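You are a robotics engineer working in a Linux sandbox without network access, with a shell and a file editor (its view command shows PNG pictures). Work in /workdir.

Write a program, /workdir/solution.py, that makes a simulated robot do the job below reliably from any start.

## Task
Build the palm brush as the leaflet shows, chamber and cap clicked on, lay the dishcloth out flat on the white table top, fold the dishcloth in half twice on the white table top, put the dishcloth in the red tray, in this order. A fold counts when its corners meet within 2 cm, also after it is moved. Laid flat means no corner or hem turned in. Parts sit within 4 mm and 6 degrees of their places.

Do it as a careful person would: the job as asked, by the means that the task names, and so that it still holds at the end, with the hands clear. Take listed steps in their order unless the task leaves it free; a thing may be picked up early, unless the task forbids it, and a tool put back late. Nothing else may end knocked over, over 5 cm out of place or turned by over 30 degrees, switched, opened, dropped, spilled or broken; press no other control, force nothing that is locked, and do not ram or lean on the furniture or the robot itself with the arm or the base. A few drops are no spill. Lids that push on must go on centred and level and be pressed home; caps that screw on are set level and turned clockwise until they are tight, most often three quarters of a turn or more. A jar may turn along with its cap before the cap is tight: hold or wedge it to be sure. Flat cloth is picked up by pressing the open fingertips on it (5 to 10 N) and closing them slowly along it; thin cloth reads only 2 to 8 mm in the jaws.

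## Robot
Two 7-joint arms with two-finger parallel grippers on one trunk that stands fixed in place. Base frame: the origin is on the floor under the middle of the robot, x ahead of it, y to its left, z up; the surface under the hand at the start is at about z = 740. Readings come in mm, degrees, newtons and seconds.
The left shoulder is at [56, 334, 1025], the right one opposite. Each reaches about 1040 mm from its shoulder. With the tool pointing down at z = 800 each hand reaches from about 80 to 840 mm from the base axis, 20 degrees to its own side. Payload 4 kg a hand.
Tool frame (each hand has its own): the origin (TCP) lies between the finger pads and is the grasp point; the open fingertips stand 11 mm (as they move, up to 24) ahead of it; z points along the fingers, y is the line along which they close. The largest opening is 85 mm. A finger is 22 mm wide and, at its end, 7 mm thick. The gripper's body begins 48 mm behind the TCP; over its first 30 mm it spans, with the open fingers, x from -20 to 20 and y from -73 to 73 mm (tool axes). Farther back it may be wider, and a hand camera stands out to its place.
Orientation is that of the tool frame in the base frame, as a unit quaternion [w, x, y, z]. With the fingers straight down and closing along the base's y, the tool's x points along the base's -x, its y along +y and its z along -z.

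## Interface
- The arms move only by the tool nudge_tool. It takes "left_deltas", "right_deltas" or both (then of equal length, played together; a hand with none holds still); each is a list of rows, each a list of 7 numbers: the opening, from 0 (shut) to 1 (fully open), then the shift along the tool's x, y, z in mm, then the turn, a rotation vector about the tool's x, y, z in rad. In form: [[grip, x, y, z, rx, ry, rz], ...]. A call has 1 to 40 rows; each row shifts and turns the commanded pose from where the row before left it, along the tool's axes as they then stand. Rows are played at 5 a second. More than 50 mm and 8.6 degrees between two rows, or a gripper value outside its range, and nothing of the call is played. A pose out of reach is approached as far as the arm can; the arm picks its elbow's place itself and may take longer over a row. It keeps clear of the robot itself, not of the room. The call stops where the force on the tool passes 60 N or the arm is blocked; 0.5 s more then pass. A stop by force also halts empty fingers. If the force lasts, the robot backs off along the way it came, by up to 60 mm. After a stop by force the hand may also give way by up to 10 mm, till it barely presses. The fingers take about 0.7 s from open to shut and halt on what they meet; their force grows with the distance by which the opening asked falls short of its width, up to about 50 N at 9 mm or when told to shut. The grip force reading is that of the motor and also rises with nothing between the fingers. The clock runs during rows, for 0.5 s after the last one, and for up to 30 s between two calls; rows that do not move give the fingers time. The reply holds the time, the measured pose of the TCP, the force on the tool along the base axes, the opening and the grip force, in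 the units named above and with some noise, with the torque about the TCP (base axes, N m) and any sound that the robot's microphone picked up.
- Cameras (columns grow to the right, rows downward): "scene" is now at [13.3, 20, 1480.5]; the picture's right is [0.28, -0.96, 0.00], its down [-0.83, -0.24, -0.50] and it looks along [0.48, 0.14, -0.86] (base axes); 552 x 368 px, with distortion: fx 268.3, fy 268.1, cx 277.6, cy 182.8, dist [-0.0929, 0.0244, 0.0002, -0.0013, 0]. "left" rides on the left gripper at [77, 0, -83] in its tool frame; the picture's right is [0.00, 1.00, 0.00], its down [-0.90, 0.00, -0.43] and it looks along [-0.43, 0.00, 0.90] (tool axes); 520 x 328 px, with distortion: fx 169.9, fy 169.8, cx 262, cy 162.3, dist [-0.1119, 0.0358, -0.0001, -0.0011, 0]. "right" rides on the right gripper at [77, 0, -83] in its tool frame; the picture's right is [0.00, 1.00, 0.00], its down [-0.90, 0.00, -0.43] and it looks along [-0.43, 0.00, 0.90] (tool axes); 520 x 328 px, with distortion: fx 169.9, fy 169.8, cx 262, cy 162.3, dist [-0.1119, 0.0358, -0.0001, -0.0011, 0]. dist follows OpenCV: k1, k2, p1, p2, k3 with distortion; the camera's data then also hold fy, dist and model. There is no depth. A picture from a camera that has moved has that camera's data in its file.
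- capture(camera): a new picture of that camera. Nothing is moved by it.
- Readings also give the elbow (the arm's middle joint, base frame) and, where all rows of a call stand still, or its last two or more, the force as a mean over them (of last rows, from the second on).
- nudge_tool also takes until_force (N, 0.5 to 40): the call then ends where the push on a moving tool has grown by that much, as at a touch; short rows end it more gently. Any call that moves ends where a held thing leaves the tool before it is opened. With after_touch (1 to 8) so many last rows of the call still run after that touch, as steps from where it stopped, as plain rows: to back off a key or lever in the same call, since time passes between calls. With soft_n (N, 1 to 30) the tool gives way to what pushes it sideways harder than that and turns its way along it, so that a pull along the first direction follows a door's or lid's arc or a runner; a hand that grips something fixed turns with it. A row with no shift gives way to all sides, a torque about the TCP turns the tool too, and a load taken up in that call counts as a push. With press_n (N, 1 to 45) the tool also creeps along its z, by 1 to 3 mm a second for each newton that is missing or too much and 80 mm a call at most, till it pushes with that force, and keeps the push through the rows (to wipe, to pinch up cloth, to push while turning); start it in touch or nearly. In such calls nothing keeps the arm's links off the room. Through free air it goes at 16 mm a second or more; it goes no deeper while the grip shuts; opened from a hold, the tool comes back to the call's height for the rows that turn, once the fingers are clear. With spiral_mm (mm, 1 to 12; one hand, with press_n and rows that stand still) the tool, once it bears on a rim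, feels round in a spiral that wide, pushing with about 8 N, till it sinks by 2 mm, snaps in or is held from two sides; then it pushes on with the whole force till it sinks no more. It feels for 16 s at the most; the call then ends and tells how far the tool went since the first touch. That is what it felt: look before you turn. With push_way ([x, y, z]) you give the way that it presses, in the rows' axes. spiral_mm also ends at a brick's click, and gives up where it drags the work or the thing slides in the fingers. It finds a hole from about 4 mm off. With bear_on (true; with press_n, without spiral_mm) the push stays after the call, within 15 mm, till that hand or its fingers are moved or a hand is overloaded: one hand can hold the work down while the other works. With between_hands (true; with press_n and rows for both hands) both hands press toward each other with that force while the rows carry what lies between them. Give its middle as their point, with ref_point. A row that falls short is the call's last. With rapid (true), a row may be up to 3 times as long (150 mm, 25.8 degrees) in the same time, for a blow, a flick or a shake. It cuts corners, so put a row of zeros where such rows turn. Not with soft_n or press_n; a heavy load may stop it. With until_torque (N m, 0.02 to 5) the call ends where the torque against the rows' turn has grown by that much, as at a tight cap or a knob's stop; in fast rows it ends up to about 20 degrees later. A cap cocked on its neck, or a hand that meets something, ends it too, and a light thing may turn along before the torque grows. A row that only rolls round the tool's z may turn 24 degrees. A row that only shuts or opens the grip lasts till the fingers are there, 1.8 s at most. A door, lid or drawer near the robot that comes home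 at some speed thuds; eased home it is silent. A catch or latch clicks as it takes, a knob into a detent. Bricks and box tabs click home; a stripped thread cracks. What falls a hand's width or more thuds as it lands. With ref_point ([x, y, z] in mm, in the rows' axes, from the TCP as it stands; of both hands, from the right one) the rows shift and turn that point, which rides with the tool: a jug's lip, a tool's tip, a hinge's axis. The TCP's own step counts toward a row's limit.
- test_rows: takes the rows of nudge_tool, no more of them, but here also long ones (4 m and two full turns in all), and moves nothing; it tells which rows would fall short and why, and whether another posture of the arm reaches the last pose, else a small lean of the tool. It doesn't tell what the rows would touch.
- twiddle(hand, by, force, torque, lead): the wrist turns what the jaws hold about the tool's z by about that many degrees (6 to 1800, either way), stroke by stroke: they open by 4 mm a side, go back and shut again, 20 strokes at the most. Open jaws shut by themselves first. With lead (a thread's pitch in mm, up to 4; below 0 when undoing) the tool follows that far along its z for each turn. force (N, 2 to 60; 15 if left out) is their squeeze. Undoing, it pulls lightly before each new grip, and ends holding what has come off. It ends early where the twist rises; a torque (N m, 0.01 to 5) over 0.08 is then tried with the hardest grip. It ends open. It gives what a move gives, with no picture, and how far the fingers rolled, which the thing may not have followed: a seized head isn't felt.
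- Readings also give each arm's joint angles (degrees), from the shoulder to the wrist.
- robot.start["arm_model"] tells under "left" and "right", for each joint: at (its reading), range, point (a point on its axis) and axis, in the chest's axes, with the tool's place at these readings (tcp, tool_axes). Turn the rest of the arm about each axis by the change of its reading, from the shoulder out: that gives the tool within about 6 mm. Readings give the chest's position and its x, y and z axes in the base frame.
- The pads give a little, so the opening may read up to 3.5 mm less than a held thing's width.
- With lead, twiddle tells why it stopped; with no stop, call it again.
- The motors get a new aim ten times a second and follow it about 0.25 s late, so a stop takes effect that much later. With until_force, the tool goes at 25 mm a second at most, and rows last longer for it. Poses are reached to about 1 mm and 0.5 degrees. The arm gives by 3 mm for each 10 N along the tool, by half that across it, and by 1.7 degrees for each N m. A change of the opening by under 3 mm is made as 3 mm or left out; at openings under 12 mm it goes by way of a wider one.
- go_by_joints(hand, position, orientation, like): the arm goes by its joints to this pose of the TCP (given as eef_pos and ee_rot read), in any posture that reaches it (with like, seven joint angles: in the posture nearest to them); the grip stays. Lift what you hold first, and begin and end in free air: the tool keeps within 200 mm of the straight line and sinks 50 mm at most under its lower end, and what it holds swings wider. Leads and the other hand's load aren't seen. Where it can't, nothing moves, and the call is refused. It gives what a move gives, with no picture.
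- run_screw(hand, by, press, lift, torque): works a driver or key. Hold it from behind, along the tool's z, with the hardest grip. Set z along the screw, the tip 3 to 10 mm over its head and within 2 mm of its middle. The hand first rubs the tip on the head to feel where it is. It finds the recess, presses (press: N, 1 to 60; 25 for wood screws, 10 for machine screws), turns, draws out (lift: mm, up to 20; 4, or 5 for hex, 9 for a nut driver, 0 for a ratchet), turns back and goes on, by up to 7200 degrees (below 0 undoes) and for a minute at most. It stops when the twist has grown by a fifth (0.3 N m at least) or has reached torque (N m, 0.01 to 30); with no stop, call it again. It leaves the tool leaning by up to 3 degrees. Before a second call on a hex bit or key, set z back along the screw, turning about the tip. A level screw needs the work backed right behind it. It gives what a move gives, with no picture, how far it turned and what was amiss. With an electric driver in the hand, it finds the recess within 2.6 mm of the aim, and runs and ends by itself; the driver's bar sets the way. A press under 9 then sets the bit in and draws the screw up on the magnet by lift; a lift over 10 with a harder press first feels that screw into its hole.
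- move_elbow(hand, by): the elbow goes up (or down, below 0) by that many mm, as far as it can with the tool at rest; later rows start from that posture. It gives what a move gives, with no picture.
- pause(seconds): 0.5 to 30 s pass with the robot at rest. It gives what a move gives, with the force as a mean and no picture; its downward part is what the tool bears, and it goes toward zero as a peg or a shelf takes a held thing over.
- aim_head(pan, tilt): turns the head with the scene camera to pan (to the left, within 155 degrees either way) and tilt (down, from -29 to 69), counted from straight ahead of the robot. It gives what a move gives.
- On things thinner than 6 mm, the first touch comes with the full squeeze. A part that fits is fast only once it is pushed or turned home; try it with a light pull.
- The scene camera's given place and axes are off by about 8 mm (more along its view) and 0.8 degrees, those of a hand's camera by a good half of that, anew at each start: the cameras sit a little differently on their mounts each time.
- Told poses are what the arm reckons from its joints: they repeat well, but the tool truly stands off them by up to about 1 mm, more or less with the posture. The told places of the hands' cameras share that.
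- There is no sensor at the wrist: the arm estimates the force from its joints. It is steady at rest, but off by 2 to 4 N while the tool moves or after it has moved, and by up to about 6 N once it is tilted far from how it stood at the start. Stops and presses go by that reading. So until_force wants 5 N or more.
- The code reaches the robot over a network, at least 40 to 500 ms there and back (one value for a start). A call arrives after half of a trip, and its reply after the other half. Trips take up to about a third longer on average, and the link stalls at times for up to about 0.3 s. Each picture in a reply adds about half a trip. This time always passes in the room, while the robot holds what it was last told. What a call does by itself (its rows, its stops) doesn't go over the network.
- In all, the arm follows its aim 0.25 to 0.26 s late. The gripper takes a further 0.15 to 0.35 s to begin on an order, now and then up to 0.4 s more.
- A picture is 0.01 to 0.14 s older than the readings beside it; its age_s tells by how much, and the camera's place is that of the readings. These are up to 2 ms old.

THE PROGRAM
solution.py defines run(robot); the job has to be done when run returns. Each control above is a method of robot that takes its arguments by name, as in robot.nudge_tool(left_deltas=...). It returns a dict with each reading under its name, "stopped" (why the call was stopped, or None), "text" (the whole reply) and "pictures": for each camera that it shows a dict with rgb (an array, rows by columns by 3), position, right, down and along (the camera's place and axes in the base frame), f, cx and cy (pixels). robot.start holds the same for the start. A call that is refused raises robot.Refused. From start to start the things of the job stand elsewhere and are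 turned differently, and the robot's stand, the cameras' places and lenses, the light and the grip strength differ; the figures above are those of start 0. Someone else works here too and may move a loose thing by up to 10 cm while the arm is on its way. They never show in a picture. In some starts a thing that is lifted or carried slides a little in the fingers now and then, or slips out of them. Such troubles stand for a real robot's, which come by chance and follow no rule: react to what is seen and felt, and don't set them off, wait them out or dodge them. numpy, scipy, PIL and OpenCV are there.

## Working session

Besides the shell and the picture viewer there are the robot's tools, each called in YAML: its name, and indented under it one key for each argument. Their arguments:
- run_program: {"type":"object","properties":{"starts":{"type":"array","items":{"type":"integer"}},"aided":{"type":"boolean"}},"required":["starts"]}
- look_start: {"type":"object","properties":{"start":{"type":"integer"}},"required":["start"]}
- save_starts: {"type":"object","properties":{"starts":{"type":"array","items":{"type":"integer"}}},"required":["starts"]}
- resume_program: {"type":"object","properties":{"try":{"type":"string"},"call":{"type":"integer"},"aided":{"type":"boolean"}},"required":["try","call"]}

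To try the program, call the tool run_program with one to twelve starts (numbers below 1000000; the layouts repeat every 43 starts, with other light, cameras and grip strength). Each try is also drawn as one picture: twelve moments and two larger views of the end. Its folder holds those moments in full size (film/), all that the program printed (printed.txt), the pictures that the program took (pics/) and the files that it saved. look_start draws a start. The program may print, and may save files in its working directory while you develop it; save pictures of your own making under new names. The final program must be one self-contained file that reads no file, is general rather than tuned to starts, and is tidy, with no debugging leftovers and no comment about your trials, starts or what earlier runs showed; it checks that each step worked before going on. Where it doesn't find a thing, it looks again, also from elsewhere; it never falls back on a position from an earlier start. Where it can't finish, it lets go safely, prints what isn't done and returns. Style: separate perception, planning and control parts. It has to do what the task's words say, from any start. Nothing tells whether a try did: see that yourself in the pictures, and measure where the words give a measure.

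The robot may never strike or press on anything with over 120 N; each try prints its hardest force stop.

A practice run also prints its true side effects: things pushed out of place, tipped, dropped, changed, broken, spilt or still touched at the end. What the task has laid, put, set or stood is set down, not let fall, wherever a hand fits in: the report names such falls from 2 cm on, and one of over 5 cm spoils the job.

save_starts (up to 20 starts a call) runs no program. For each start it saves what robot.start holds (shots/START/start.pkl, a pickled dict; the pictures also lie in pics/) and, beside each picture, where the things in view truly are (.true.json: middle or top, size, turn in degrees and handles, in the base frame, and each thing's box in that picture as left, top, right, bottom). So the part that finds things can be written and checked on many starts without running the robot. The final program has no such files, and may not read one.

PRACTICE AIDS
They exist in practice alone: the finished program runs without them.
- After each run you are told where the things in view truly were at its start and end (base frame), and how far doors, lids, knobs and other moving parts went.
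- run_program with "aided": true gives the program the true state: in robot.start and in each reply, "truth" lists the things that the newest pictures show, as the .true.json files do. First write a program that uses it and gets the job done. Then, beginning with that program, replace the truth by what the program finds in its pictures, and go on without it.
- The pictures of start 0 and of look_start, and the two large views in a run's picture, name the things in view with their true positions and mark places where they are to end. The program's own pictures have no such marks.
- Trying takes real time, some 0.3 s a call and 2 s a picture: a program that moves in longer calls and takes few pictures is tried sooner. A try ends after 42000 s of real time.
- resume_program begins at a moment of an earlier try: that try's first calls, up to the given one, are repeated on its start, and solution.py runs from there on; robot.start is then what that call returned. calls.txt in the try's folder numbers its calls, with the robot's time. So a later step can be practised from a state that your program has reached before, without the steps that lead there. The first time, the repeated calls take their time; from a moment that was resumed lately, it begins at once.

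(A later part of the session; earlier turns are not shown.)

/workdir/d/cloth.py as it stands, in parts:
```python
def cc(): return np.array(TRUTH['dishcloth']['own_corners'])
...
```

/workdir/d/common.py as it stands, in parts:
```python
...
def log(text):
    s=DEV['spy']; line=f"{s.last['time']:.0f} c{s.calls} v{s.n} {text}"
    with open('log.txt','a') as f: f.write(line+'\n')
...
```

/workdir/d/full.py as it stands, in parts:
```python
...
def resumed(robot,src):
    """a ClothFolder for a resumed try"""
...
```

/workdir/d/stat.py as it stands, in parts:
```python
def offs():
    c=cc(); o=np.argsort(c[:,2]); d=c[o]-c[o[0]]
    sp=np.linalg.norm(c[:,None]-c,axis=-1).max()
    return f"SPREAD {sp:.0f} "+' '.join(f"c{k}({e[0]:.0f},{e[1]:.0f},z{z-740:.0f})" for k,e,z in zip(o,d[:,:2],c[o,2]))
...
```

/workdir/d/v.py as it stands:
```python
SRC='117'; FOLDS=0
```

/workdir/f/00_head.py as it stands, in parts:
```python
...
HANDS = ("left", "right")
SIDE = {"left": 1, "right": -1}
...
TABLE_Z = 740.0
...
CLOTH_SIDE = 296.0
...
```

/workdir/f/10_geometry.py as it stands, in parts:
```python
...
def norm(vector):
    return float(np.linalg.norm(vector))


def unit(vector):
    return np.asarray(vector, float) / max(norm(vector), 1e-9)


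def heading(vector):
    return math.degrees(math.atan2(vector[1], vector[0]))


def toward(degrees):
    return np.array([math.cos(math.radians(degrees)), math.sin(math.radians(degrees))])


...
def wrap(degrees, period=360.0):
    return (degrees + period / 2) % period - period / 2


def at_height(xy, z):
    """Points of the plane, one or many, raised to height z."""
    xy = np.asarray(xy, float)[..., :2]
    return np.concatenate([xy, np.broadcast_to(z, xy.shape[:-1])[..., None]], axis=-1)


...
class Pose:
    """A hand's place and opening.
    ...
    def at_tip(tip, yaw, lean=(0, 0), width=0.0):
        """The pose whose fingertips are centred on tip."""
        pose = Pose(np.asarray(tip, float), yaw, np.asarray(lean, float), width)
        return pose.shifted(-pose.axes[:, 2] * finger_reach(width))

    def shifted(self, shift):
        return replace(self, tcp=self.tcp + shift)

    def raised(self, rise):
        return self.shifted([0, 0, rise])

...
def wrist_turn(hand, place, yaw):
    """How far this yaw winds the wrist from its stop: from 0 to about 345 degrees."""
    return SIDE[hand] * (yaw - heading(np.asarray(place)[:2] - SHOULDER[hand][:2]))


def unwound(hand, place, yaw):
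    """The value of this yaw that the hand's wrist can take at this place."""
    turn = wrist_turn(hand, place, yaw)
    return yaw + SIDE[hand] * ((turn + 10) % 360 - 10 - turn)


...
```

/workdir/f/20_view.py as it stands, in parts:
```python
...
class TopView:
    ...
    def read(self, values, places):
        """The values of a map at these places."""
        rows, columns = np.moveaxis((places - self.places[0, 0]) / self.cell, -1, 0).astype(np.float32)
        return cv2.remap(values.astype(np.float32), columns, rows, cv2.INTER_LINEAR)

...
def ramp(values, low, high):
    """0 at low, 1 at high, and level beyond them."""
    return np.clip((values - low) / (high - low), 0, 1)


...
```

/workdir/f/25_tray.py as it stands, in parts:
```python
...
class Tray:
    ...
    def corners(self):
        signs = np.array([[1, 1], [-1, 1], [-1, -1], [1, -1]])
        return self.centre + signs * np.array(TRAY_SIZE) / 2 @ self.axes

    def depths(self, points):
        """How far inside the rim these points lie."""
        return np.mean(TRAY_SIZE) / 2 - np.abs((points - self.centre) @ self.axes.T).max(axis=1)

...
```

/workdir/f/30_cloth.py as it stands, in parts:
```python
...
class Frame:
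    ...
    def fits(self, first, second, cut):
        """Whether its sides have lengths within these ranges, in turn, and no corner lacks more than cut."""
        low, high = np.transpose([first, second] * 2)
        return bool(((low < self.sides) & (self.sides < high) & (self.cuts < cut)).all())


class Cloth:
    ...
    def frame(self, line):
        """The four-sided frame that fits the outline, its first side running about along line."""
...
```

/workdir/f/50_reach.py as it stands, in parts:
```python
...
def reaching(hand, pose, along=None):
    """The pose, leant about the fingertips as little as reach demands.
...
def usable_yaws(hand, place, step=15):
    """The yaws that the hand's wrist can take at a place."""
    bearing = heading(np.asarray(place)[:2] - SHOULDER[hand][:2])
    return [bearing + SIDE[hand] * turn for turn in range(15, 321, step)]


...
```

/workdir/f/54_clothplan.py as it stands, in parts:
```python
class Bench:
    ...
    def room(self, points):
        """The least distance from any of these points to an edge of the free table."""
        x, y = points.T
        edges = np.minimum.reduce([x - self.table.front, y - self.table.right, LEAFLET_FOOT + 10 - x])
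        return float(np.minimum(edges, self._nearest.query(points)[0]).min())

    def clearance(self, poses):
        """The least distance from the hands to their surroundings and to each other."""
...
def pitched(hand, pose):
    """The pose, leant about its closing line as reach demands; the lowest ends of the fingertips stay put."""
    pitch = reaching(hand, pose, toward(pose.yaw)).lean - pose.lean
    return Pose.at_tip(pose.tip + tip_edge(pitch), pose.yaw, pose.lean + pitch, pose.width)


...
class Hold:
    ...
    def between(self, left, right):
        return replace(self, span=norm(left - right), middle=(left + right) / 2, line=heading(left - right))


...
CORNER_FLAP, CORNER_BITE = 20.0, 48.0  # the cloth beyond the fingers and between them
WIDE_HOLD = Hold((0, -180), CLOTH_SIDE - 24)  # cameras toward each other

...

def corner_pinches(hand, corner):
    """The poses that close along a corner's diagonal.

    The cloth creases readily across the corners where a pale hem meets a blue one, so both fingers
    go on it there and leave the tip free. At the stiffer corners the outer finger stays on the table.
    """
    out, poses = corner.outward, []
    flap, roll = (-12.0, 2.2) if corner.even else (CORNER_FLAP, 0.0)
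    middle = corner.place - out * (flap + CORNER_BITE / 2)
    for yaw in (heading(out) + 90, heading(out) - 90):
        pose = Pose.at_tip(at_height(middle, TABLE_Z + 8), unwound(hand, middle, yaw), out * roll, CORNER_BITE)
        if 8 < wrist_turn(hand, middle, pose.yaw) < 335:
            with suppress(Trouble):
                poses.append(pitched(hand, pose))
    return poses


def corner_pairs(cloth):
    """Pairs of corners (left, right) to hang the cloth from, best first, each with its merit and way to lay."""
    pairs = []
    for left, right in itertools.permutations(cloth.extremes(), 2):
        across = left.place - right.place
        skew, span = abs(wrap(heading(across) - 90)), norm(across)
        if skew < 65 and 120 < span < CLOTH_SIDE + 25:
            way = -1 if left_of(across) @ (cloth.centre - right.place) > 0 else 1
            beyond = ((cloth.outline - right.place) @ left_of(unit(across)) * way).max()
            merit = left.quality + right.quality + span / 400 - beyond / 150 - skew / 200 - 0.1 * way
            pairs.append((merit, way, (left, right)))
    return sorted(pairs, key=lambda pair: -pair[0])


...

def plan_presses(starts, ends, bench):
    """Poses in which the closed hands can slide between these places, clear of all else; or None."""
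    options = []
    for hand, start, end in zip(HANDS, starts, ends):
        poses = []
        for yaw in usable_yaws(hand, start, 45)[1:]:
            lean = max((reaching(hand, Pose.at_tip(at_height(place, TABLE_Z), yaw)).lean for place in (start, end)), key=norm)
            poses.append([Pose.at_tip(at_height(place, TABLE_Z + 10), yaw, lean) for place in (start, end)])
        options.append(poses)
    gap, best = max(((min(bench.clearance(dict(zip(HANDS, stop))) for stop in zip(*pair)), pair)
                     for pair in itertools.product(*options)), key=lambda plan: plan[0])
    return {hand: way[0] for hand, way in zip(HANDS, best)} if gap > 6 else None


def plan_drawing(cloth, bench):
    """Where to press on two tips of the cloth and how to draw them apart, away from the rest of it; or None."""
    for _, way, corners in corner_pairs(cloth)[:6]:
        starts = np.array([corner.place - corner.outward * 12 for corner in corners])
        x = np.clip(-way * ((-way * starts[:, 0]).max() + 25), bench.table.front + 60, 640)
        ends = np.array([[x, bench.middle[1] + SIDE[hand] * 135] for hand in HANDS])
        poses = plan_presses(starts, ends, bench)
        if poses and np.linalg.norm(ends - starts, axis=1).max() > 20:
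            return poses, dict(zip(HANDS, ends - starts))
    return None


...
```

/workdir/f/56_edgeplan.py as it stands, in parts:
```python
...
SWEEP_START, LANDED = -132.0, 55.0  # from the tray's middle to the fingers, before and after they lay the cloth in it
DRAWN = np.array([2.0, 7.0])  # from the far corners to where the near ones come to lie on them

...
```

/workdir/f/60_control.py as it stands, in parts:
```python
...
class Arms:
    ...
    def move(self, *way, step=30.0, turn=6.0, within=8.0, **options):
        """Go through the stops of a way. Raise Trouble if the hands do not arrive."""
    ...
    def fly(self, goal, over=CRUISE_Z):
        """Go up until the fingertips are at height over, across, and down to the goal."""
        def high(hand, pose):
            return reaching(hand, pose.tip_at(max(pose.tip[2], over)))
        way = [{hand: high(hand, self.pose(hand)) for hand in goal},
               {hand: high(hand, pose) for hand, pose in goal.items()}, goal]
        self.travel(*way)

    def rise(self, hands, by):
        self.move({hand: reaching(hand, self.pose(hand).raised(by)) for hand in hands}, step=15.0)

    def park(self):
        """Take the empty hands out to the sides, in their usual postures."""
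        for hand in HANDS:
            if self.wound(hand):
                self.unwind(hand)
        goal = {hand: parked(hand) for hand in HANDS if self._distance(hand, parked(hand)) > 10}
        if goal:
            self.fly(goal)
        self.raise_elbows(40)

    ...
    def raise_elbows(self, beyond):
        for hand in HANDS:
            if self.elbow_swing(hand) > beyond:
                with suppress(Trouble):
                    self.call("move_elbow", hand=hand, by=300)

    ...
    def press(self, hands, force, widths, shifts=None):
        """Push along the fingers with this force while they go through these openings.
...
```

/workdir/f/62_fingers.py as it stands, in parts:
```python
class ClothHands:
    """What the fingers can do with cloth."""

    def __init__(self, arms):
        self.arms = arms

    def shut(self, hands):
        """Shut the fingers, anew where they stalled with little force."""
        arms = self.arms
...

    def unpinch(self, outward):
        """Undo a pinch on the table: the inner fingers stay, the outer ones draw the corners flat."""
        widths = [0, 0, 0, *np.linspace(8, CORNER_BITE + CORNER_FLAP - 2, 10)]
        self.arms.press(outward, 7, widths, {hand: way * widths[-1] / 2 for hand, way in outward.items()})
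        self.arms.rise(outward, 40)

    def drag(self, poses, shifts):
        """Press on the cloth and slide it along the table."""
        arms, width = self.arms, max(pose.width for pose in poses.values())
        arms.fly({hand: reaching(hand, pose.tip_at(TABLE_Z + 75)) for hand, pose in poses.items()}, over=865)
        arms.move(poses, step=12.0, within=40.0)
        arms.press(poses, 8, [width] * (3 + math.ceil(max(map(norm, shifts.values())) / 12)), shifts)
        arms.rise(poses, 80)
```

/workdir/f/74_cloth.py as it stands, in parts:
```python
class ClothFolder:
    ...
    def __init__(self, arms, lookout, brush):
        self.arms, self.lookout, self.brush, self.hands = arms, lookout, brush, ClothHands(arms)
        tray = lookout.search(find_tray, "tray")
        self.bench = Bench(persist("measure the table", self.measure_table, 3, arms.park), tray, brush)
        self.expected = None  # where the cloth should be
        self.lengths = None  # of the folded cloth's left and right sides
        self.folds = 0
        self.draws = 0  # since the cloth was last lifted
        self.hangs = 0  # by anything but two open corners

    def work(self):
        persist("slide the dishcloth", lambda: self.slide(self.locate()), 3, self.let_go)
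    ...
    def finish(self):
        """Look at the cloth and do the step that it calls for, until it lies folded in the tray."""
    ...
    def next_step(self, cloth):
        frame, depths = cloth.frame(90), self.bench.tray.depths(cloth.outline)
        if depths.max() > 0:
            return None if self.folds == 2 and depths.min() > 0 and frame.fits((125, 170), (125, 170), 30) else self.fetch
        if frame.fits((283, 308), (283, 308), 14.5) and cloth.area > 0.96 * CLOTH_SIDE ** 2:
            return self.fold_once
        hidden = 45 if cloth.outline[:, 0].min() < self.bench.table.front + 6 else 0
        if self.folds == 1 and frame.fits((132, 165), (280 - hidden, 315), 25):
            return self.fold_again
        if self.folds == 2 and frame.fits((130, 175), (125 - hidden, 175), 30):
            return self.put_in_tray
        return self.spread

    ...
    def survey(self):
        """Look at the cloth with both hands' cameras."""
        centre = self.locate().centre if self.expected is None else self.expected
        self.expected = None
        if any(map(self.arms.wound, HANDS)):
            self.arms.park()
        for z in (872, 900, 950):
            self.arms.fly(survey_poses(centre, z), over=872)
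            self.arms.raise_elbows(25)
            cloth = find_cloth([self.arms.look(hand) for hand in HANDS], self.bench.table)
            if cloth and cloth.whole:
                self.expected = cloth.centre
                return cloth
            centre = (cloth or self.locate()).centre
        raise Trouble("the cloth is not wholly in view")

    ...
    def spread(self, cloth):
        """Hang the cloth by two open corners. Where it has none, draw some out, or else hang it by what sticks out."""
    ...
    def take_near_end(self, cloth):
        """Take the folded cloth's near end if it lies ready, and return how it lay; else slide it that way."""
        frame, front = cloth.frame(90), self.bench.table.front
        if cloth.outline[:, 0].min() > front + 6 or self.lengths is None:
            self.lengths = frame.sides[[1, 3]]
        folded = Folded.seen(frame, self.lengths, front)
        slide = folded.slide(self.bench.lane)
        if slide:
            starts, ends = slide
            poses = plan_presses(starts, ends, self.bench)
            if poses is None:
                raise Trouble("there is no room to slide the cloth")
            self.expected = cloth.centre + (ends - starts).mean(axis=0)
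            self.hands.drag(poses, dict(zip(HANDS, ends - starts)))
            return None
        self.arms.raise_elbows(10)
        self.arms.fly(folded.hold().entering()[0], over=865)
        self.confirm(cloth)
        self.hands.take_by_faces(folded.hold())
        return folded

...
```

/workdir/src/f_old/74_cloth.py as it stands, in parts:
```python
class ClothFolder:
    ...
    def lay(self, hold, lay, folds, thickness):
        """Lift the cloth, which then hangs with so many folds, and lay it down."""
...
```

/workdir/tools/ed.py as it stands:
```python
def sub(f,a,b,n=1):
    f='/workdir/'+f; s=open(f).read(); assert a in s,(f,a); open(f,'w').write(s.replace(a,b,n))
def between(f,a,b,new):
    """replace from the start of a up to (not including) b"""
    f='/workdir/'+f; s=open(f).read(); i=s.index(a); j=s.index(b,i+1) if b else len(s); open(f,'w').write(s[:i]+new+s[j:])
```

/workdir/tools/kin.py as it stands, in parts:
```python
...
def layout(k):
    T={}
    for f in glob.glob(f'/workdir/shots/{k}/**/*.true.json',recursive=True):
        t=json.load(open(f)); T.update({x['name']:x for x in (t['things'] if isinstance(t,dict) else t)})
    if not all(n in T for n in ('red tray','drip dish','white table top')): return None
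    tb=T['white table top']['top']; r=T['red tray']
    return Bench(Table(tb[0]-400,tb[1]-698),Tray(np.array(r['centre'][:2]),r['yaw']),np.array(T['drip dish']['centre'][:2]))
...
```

```bash
cd /workdir && python - <<'P'
exec(open('tools/ed.py').read())
sub('f/60_control.py','self.raise_elbows(40)','self.raise_elbows(30)')
sub('f/74_cloth.py','self.arms.raise_elbows(25)','self.arms.raise_elbows(22)')
sub('f/74_cloth.py','self.arms.raise_elbows(10)','self.arms.raise_elbows(8)')
between('f/54_clothplan.py','def corner_pinches(hand, corner):','def corner_pairs','''def closing_along(hand, place, way, width, roll=0.0):
    """The poses that the hand can take on the table at a place, closing along this way."""
    poses = []
    for yaw in (heading(way) + 90, heading(way) - 90):
        pose = Pose.at_tip(at_height(place, TABLE_Z + 8), unwound(hand, place, yaw), way * roll, width)
        if 8 < wrist_turn(hand, place, pose.yaw) < 335:
            with suppress(Trouble):
                poses.append(pitched(hand, pose))
    return poses


def corner_pinches(hand, corner):
    """The poses that close along a corner's diagonal.

    The cloth creases readily across the corners where a pale hem meets a blue one, so both fingers
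    go on it there and leave the tip free. At the stiffer corners the outer finger stays on the table.
    """
    flap, roll = (-12.0, 2.2) if corner.even else (CORNER_FLAP, 0.0)
    return closing_along(hand, corner.place - corner.outward * (flap + CORNER_BITE / 2), corner.outward, CORNER_BITE, roll)


def plan_smoothing(corners, centre, bench):
    """The closed hands just inside two corners (left, right) and the ways out over their tips; None if there is no room."""
    ways = {hand: unit(corner - centre) for hand, corner in zip(HANDS, corners)}

    def gap(poses):
        ends = {hand: pose.shifted(at_height(ways[hand] * SMOOTHED / 2, 0)).spread(SMOOTHED) for hand, pose in poses.items()}
        winding = sum(abs(wrist_turn(hand, pose.tcp, pose.yaw) - 170) for hand, pose in poses.items())
        return min(bench.clearance(poses), bench.clearance(ends), 12) - 0.01 * winding
    options = [closing_along(hand, corner - ways[hand] * 36, ways[hand], 0.0) for hand, corner in zip(HANDS, corners)]
    best = max((dict(zip(HANDS, pair)) for pair in itertools.product(*options)), key=gap, default=None)
    return (best, ways) if best and gap(best) > 2 else None


''')
sub('f/54_clothplan.py','WIDE_HOLD = Hold','SMOOTHED = 50.0  # the length of a stroke that smooths a corner\nWIDE_HOLD = Hold')
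between('f/54_clothplan.py','def plan_presses(','def plan_drawing','''def plan_presses(starts, ends, bench):
    """Poses in which the closed hands can slide between these places, clear of all else; or None."""
    options, apart = [], min(norm(left - right) for left, right in (starts, ends))
    for hand, start, end in zip(HANDS, starts, ends):
        away = unit(unit(start - starts.mean(axis=0)) + [0, SIDE[hand]]) * 15 * ramp(apart, 240, 140)
        poses = []
        for yaw in usable_yaws(hand, start, 45)[1:]:
            lean = max((reaching(hand, Pose.at_tip(at_height(place, TABLE_Z), yaw, away)).lean for place in (start, end)),
                       key=lambda lean: norm(lean - away))
            poses.append([Pose.at_tip(at_height(place, TABLE_Z + 10), yaw, lean) for place in (start, end)])
        options.append(poses)

    def gap(pair):
        return min(bench.clearance(dict(zip(HANDS, stop))) for stop in zip(*pair))
    best = max(itertools.product(*options), key=lambda pair: min(gap(pair), 15)
               - 0.02 * sum(abs(way[0].yaw - SIDE[hand] * 120) for hand, way in zip(HANDS, pair)))
    return {hand: way[0] for hand, way in zip(HANDS, best)} if gap(best) > 6 else None


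''')
between('f/62_fingers.py','    def unpinch(self, outward):','    def drag(','''    def stroke_out(self, outward, length, pull=0.0):
        """Open the fingers on the table: the inner ones stay, or follow by pull, and the outer ones draw the corners flat."""
        widths = [0, 0, 0, *np.linspace(8, length, 10)]
        self.arms.press(outward, 7, widths, {hand: way * (length / 2 + pull) for hand, way in outward.items()})
        self.arms.rise(outward, 40)

    def unpinch(self, outward):
        self.stroke_out(outward, CORNER_BITE + CORNER_FLAP - 2)

    def smooth(self, poses, outward):
        self.arms.fly({hand: pose.raised(40) for hand, pose in poses.items()}, over=865)
        self.arms.move(poses, step=12.0, within=25.0)
        self.arms.press(poses, 8, [0] * 3)
        self.stroke_out(outward, SMOOTHED, PULL)

''')
sub('f/62_fingers.py','class ClothHands:','PULL = 0.0\n\n\nclass ClothHands:')
sub('f/74_cloth.py','''        if frame.fits((283, 308), (283, 308), 14.5) and cloth.area > 0.96 * CLOTH_SIDE ** 2:
''','''        if not self.smoothed and frame.fits((272, 312), (272, 312), 19) and cloth.area > 0.93 * CLOTH_SIDE ** 2:
            return self.smooth
        if frame.fits((281, 308), (281, 308), 14.5) and cloth.area > 0.955 * CLOTH_SIDE ** 2:
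''')
sub('f/74_cloth.py','''        self.draws = 0  # since the cloth was last lifted
''','''        self.draws = 0  # since the cloth was last lifted
        self.smoothed = False  # likewise
''')
sub('f/74_cloth.py','''        self.draws = 0
        self.expected = lay.centre

''','''        self.draws, self.smoothed = 0, False
        self.expected = lay.centre

    def smooth(self, cloth):
        """Stroke the corners of the spread cloth flat, first the far ones."""
        self.smoothed, corners = True, cloth.frame(90).corners
        for pair in corners[[[1, 0], [2, 3]]]:
            plan = plan_smoothing(pair, corners.mean(axis=0), self.bench)
            if plan:
                self.hands.smooth(*plan)

''')
P
grep -n "def ramp" -A4 f/*.py | head; 
cat > d/t6.py <<'P'
def run(robot):
    globals()['PULL']=VPULL
    F=resumed(robot,SRC); F.folds=FOLDS
    try: F.finish()
    except Done: log('stopped')
    except Trouble as t: log(f'trouble {t}')
P
echo "SRC='117'; FOLDS=0; VPULL=6.; STOP=['fold_again','spread']" > d/v.py; ./mk cloth full stat v t6
python - <<'P'
exec(open('/workdir/tools/kin.py').read())
for k in range(43):
    B=layout(k)
    if B is None: continue
    c=B.middle+np.array([[148,-148],[148,148],[-148,148],[-148,-148.]])
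    o=[]
    for pair in c[[[1,0],[2,3]]]:
        p=plan_smoothing(pair,B.middle,B)
        o.append(None if p is None else [int(q.yaw) for q in p[0].values()]+[int(norm(q.lean)) for q in p[0].values()])
    if None in o or k<4: print(k,B.middle,o)
P
```

```text
f/20_view.py:133:def ramp(values, low, high):
f/20_view.py-134-    """0 at low, 1 at high, and level beyond them."""
f/20_view.py-135-    return np.clip((values - low) / (high - low), 0, 1)
f/20_view.py-136-
f/20_view.py-137-
0 [ 492. -220.] [[135, -135, 0, 0], [45, -225, 0, 0]]
1 [ 492. -235.] [[135, -135, 0, 0], [45, -225, 0, 0]]
2 [ 492. -220.] [[135, -135, 0, 0], [45, -225, 0, 0]]
3 [ 492. -265.] [[135, -135, 2, 0], [45, -225, 0, 0]]
35 [ 492. -265.] [None, [45, -225, 0, 0]]
```

```bash
cd /workdir && python - <<'P'
exec(open('tools/ed.py').read())
between('f/54_clothplan.py','def plan_smoothing(','def corner_pairs','''def plan_smoothing(hand, corner, outward, bench):
    """The closed hand just inside a corner, from where it can open out over the tip; None if there is no room."""
    def merit(pose):
        end = pose.shifted(at_height(outward * SMOOTHED / 2, 0)).spread(SMOOTHED)
        gap = min(bench.clearance({hand: pose}), bench.clearance({hand: end}), 12)
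        return gap - 0.01 * abs(wrist_turn(hand, pose.tcp, pose.yaw) - 170)
    best = max(closing_along(hand, corner - outward * 36, outward, 0.0), key=merit, default=None)
    return best if best and merit(best) > 2 else None


''')
between('f/74_cloth.py','        for pair in corners[[[1, 0], [2, 3]]]:','    # Folding','''        for pair in corners[[[1, 0], [2, 3]]]:
            ways = {hand: unit(corner - corners.mean(axis=0)) for hand, corner in zip(HANDS, pair)}
            poses = {hand: plan_smoothing(hand, corner, ways[hand], self.bench) for hand, corner in zip(HANDS, pair)}
            if all(poses.values()):
                self.hands.smooth(poses, ways)

''')
P
python - <<'P'
exec(open('/workdir/tools/kin.py').read())
B=layout(35); print(B.table,B.tray.centre,B.columns[-1])
c=B.middle+np.array([[148,-148],[148,148],[-148,148],[-148,-148.]])
for h,k in (('left',1),('right',0)):
    o=unit(c[k]-B.middle)
    for p in closing_along(h,c[k]-o*36,o,0.): print(h,p.yaw,p.lean,B.clearance({h:p}),B.clearance({h:p.shifted(at_height(o*25,0)).spread(50)}))
P
```

```text
Table(front=260.0, right=-548.0) [396.  39.] [685.04 -52.49 845.  ]
left 135.0 [-1.41  1.41] 21.411365700466476 -5.394232645172931
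right -315.0 [0. 0.] 40.0 39.30047543268616
right -135.0 [0. 0.] 40.0 35.27889088916987
```

```bash
cd /workdir && python - <<'P'
exec(open('tools/ed.py').read())
sub('f/74_cloth.py','''            if all(poses.values()):
                self.hands.smooth(poses, ways)
''','''            poses = {hand: pose for hand, pose in poses.items() if pose}
            if poses:
                self.hands.smooth(poses, {hand: ways[hand] for hand in poses})
''')
P
./mk cloth full stat v t6
```

```text
(no output)
```

resume_program:
  try: "117_start56"
  call: 263
  aided: true

```text
start 56: the program ran to its end; ended at 560 s after 33 calls; force stops 0; side effects: none; picture: runs/119_start56/film.png
truly, at the start (base frame, mm): drip dish middle [736.0, -165.0, 756.0], turned 85.0 degrees; drain grid middle [721.0, 27.0, 748.0], turned -14.0 degrees; bristle head middle [638.0, 33.0, 758.0], turned 93.0 degrees; soap chamber middle [749.0, 210.0, 759.0], turned -101.0 degrees; push cap middle [698.0, -70.0, 750.0], turned -26.0 degrees; dishcloth middle [665.0, -376.0, 759.0], its own corners [[644.0, -336.0, 741.0], [617.0, -421.0, 741.0], [729.0, -464.0, 741.0], [750.0, -277.0, 741.0]], 28% lying open; white table top top [710.0, 50.0, 740.0], turned 90.0 degrees; set tray top [439.0, 23.0, 744.0], turned -93.0 degrees; rose soap middle [470.0, 215.0, 749.0], turned -95.0 degrees; red tray middle [439.0, 23.0, 754.0], turned -93.0 degrees; sandal soap middle [555.0, 215.0, 749.0], turned -81.0 degrees; sampler box right front ear middle [432.0, 314.0, 741.0], turned to -0.0 degrees (shut 90.0, open 0.0); sampler box right side middle [522.0, 314.0, 741.0], turned to -0.0 degrees (shut 90.0, open 0.0); sampler box right back ear middle [611.0, 314.0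, 741.0], turned to 0.0 degrees (shut 90.0, open 0.0); sampler box front wall middle [433.0, 420.0, 741.0], turned to -0.0 degrees (shut 90.0, open 0.0); sampler box wall top middle [405.0, 420.0, 741.0], turned to -0.0 degrees (shut 90.0, open 0.0)
truly, at the end (base frame, mm): drip dish middle [736.0, -165.0, 756.0], turned 85.0 degrees; drain grid middle [737.0, -165.0, 756.0], turned -3.0 degrees; bristle head middle [738.0, -165.0, 782.0], turned 74.0 degrees; soap chamber middle [738.0, -165.0, 812.0], turned -159.0 degrees; push cap middle [738.0, -165.0, 835.0], turned -35.0 degrees; dishcloth middle [507.0, -228.0, 743.0], its own corners [[366.0, -309.0, 743.0], [367.0, -311.0, 746.0], [661.0, -287.0, 744.0], [657.0, -287.0, 743.0]], 51% lying open; white table top top [710.0, 50.0, 740.0], turned 90.0 degrees; set tray top [439.0, 23.0, 744.0], turned -93.0 degrees; red tray middle [439.0, 23.0, 754.0], turned -93.0 degrees; rose soap middle [470.0, 215.0, 749.0], turned -95.0 degrees; sandal soap middle [555.0, 215.0, 749.0], turned -81.0 degrees; sampler box right side middle [522.0, 314.0, 741.0], turned to -0.0 degrees (shut 90.0, open 0.0); sampler box right front ear middle [432.0, 314.0, 741.0], turned to -0.0 degrees (shut 90.0, open 0.0); sampler box right back ear middle [611.0, 314.0, 741.0], turned to 0.0 degrees (shut 90.0, open 0.0)
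truly, parts that move: sampler box right front ear turns from 90 (shut) to 0 (open) degrees: -0 at the start, -0 to -0 on the way, -0 at the end; sampler box right side turns from 90 (shut) to 0 (open) degrees: -0 at the start, -0 to -0 on the way, -0 at the end; sampler box right back ear turns from 90 (shut) to 0 (open) degrees: 0 at the start, 0 to 0 on the way, 0 at the end; sampler box front wall turns from 90 (shut) to 0 (open) degrees: -0 at the start, -0 to -0 on the way, -0 at the end; sampler box wall top turns from 90 (shut) to 0 (open) degrees: -0 at the start, -0 to -0 on the way, -0 at the end; sampler box left front ear turns from 90 (shut) to 0 (open) degrees: -0 at the start, -0 to -0 on the way, -0 at the end; sampler box left side turns from 90 (shut) to 0 (open) degrees: -0 at the start, -0 to -0 on the way, -0 at the end; sampler box inner wall turns from 90 (shut) to 0 (open) degrees: -0 at the start, -0 to -0 on the way, -0 at the end
```

resume_program:
  try: "117_start27"
  call: 238
  aided: true

```text
start 27: the program ran to its end; ended at 622 s after 34 calls; force stops 0; side effects: none; picture: runs/120_start27/film.png
truly, at the start (base frame, mm): drip dish middle [586.0, 307.0, 756.0], turned 157.0 degrees; drain grid middle [555.0, 148.0, 748.0], turned 34.0 degrees; bristle head middle [580.0, -83.0, 758.0], turned -71.0 degrees; soap chamber middle [673.0, -64.0, 759.0], turned 173.0 degrees; push cap middle [639.0, 84.0, 750.0], turned 35.0 degrees; dishcloth middle [572.0, -280.0, 760.0], its own corners [[528.0, -221.0, 741.0], [527.0, -333.0, 741.0], [617.0, -345.0, 741.0], [595.0, -170.0, 741.0]], 29% lying open; white table top top [610.0, 150.0, 740.0], turned 90.0 degrees; set tray top [370.0, 0.0,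 744.0], turned -69.0 degrees; sandal soap middle [455.0, 315.0, 749.0], turned -81.0 degrees; rose soap middle [370.0, 315.0, 749.0], turned -95.0 degrees; sampler box right back ear middle [511.0, 414.0, 741.0], turned to 0.0 degrees (shut 90.0, open 0.0); sampler box right side middle [422.0, 414.0, 741.0], turned to -0.0 degrees (shut 90.0, open 0.0); sampler box right front ear middle [332.0, 414.0, 741.0], turned to -0.0 degrees (shut 90.0, open 0.0); sampler box right lid wing middle [598.0, 425.0, 741.0], turned to 0.0 degrees (shut 90.0, open 0.0); red tray middle [370.0, 0.0, 754.0], turned -69.0 degrees; sampler box back wall middle [511.0, 520.0, 741.0], turned to -0.0 degrees (shut 90.0, open 0.0)
truly, at the end (base frame, mm): drip dish middle [586.0, 307.0, 756.0], turned 157.0 degrees; bristle head middle [586.0, 307.0, 782.0], turned -34.0 degrees; soap chamber middle [586.0, 307.0, 812.0], turned -170.0 degrees; push cap middle [586.0, 307.0, 835.0], turned 57.0 degrees; dishcloth middle [432.0, -244.0, 742.0], its own corners [[589.0, -299.0, 741.0], [292.0, -322.0, 741.0], [288.0, -324.0, 751.0], [580.0, -300.0, 746.0]], 51% lying open; white table top top [610.0, 150.0, 740.0], turned 90.0 degrees; set tray top [368.0, 6.0, 744.0], turned -71.0 degrees; red tray middle [368.0, 6.0, 754.0], turned -71.0 degrees; sweeper cover middle [580.0, -680.0, 757.0], turned -90.0 degrees; sandal soap middle [455.0, 315.0, 749.0], turned -81.0 degrees; dust pan middle [705.0, -680.0, 756.0], turned -90.0 degrees; rose soap middle [370.0, 315.0, 749.0], turned -95.0 degrees; brush leaflet middle [852.0, 28.0, 873.0], turned -100.0 degrees
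truly, parts that move: sampler box right back ear turns from 90 (shut) to 0 (open) degrees: 0 at the start, 0 to 0 on the way, 0 at the end; sampler box right side turns from 90 (shut) to 0 (open) degrees: -0 at the start, -0 to -0 on the way, -0 at the end; sampler box right front ear turns from 90 (shut) to 0 (open) degrees: -0 at the start, -0 to -0 on the way, -0 at the end; sampler box right lid wing turns from 90 (shut) to 0 (open) degrees: 0 at the start, 0 to 0 on the way, 0 at the end; sampler box back wall turns from 90 (shut) to 0 (open) degrees: -0 at the start, -0 to -0 on the way, -0 at the end; sampler box left side turns from 90 (shut) to 0 (open) degrees: -0 at the start, -0 to -0 on the way, -0 at the end; sampler box left front ear turns from 90 (shut) to 0 (open) degrees: -0 at the start, -0 to -0 on the way, -0 at the end; sampler box front wall turns from 90 (shut) to 0 (open) degrees: -0 at the start, -0 to -0 on the way, -0 at the end
```

```bash
cd /workdir; tools/lg 119; tools/lg 120
```

```text
== 119_start56
497 c3 v1   ! ['left hand out of reach, approached as far as the arm can: row 1']
497 c5 v3 SEEN 0.97 top 11 sides [289,288,287,279] z [6,2,1,1] | a0.96 [292,282,289,298] [5,5,2,11] smooth
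524 c18 v5 SEEN 0.98 top 8 sides [293,292,292,295] z [2,3,1,1] | a0.97 [291,290,292,296] [4,2,1,8] fold_once
538 c25 v7   held w2.4 f47 w2.4 f47 like 0.98
559 c33 v9 SEEN 0.51 top 11 gaps [1,-2,3] [-4,0,-1] | a0.49 [143,301,145,300] [0,1,10,1] fold_again
559 c33 v9 stopped
== 120_start27
531 c3 v1   ! ['right hand out of reach, approached as far as the arm can: row 1']
531 c5 v3 SEEN 0.98 top 14 sides [288,288,271,287] z [9,2,14,2] | a0.98 [293,293,294,288] [6,3,8,7] smooth
565 c18 v5 SEEN 0.99 top 11 sides [296,299,288,288] z [4,6,11,4] | a0.98 [291,295,299,294] [1,2,9,2] fold_once
597 c25 v7   held w2.3 f51 w2.3 f50 like 0.98
620 c32 v7   ! ['right hand out of reach, approached as far as the arm can: row 1']
620 c34 v9 SEEN 0.51 top 11 gaps [-9,-1,5] [4,2,-10] | a0.49 [141,297,147,299] [3,8,2,2] fold_again
620 c34 v9 stopped
```

```bash
cd /workdir && python - <<'P'
exec(open('tools/ed.py').read())
sub('f/62_fingers.py','PULL = 0.0\n\n\n','')
sub('f/62_fingers.py','self.stroke_out(outward, SMOOTHED, PULL)','self.stroke_out(outward, SMOOTHED, 6.0)')
sub('f/56_edgeplan.py','np.array([2.0, 7.0])','np.array([5.0, 7.0])')
sub('d/stat.py','''    c=cc(); o=np.argsort(c[:,2]); d=c[o]-c[o[0]]
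''','''    c=cc(); o=np.argsort(c[:,2]); t=DEV['F'].bench.tray; T=np.eye(2)
    if t.depths(c[:,:2]).min()>0: a=wrap(t.yaw-90,90); T=np.array([-toward(a),toward(a+90)]); o=DEV.get('order',o[::-1])
    else: DEV['order']=o
    d=(c[o]-c[o[0]])[:,:2]@T.T
''')
P
./mk cloth full stat
```

```text
(no output)
```

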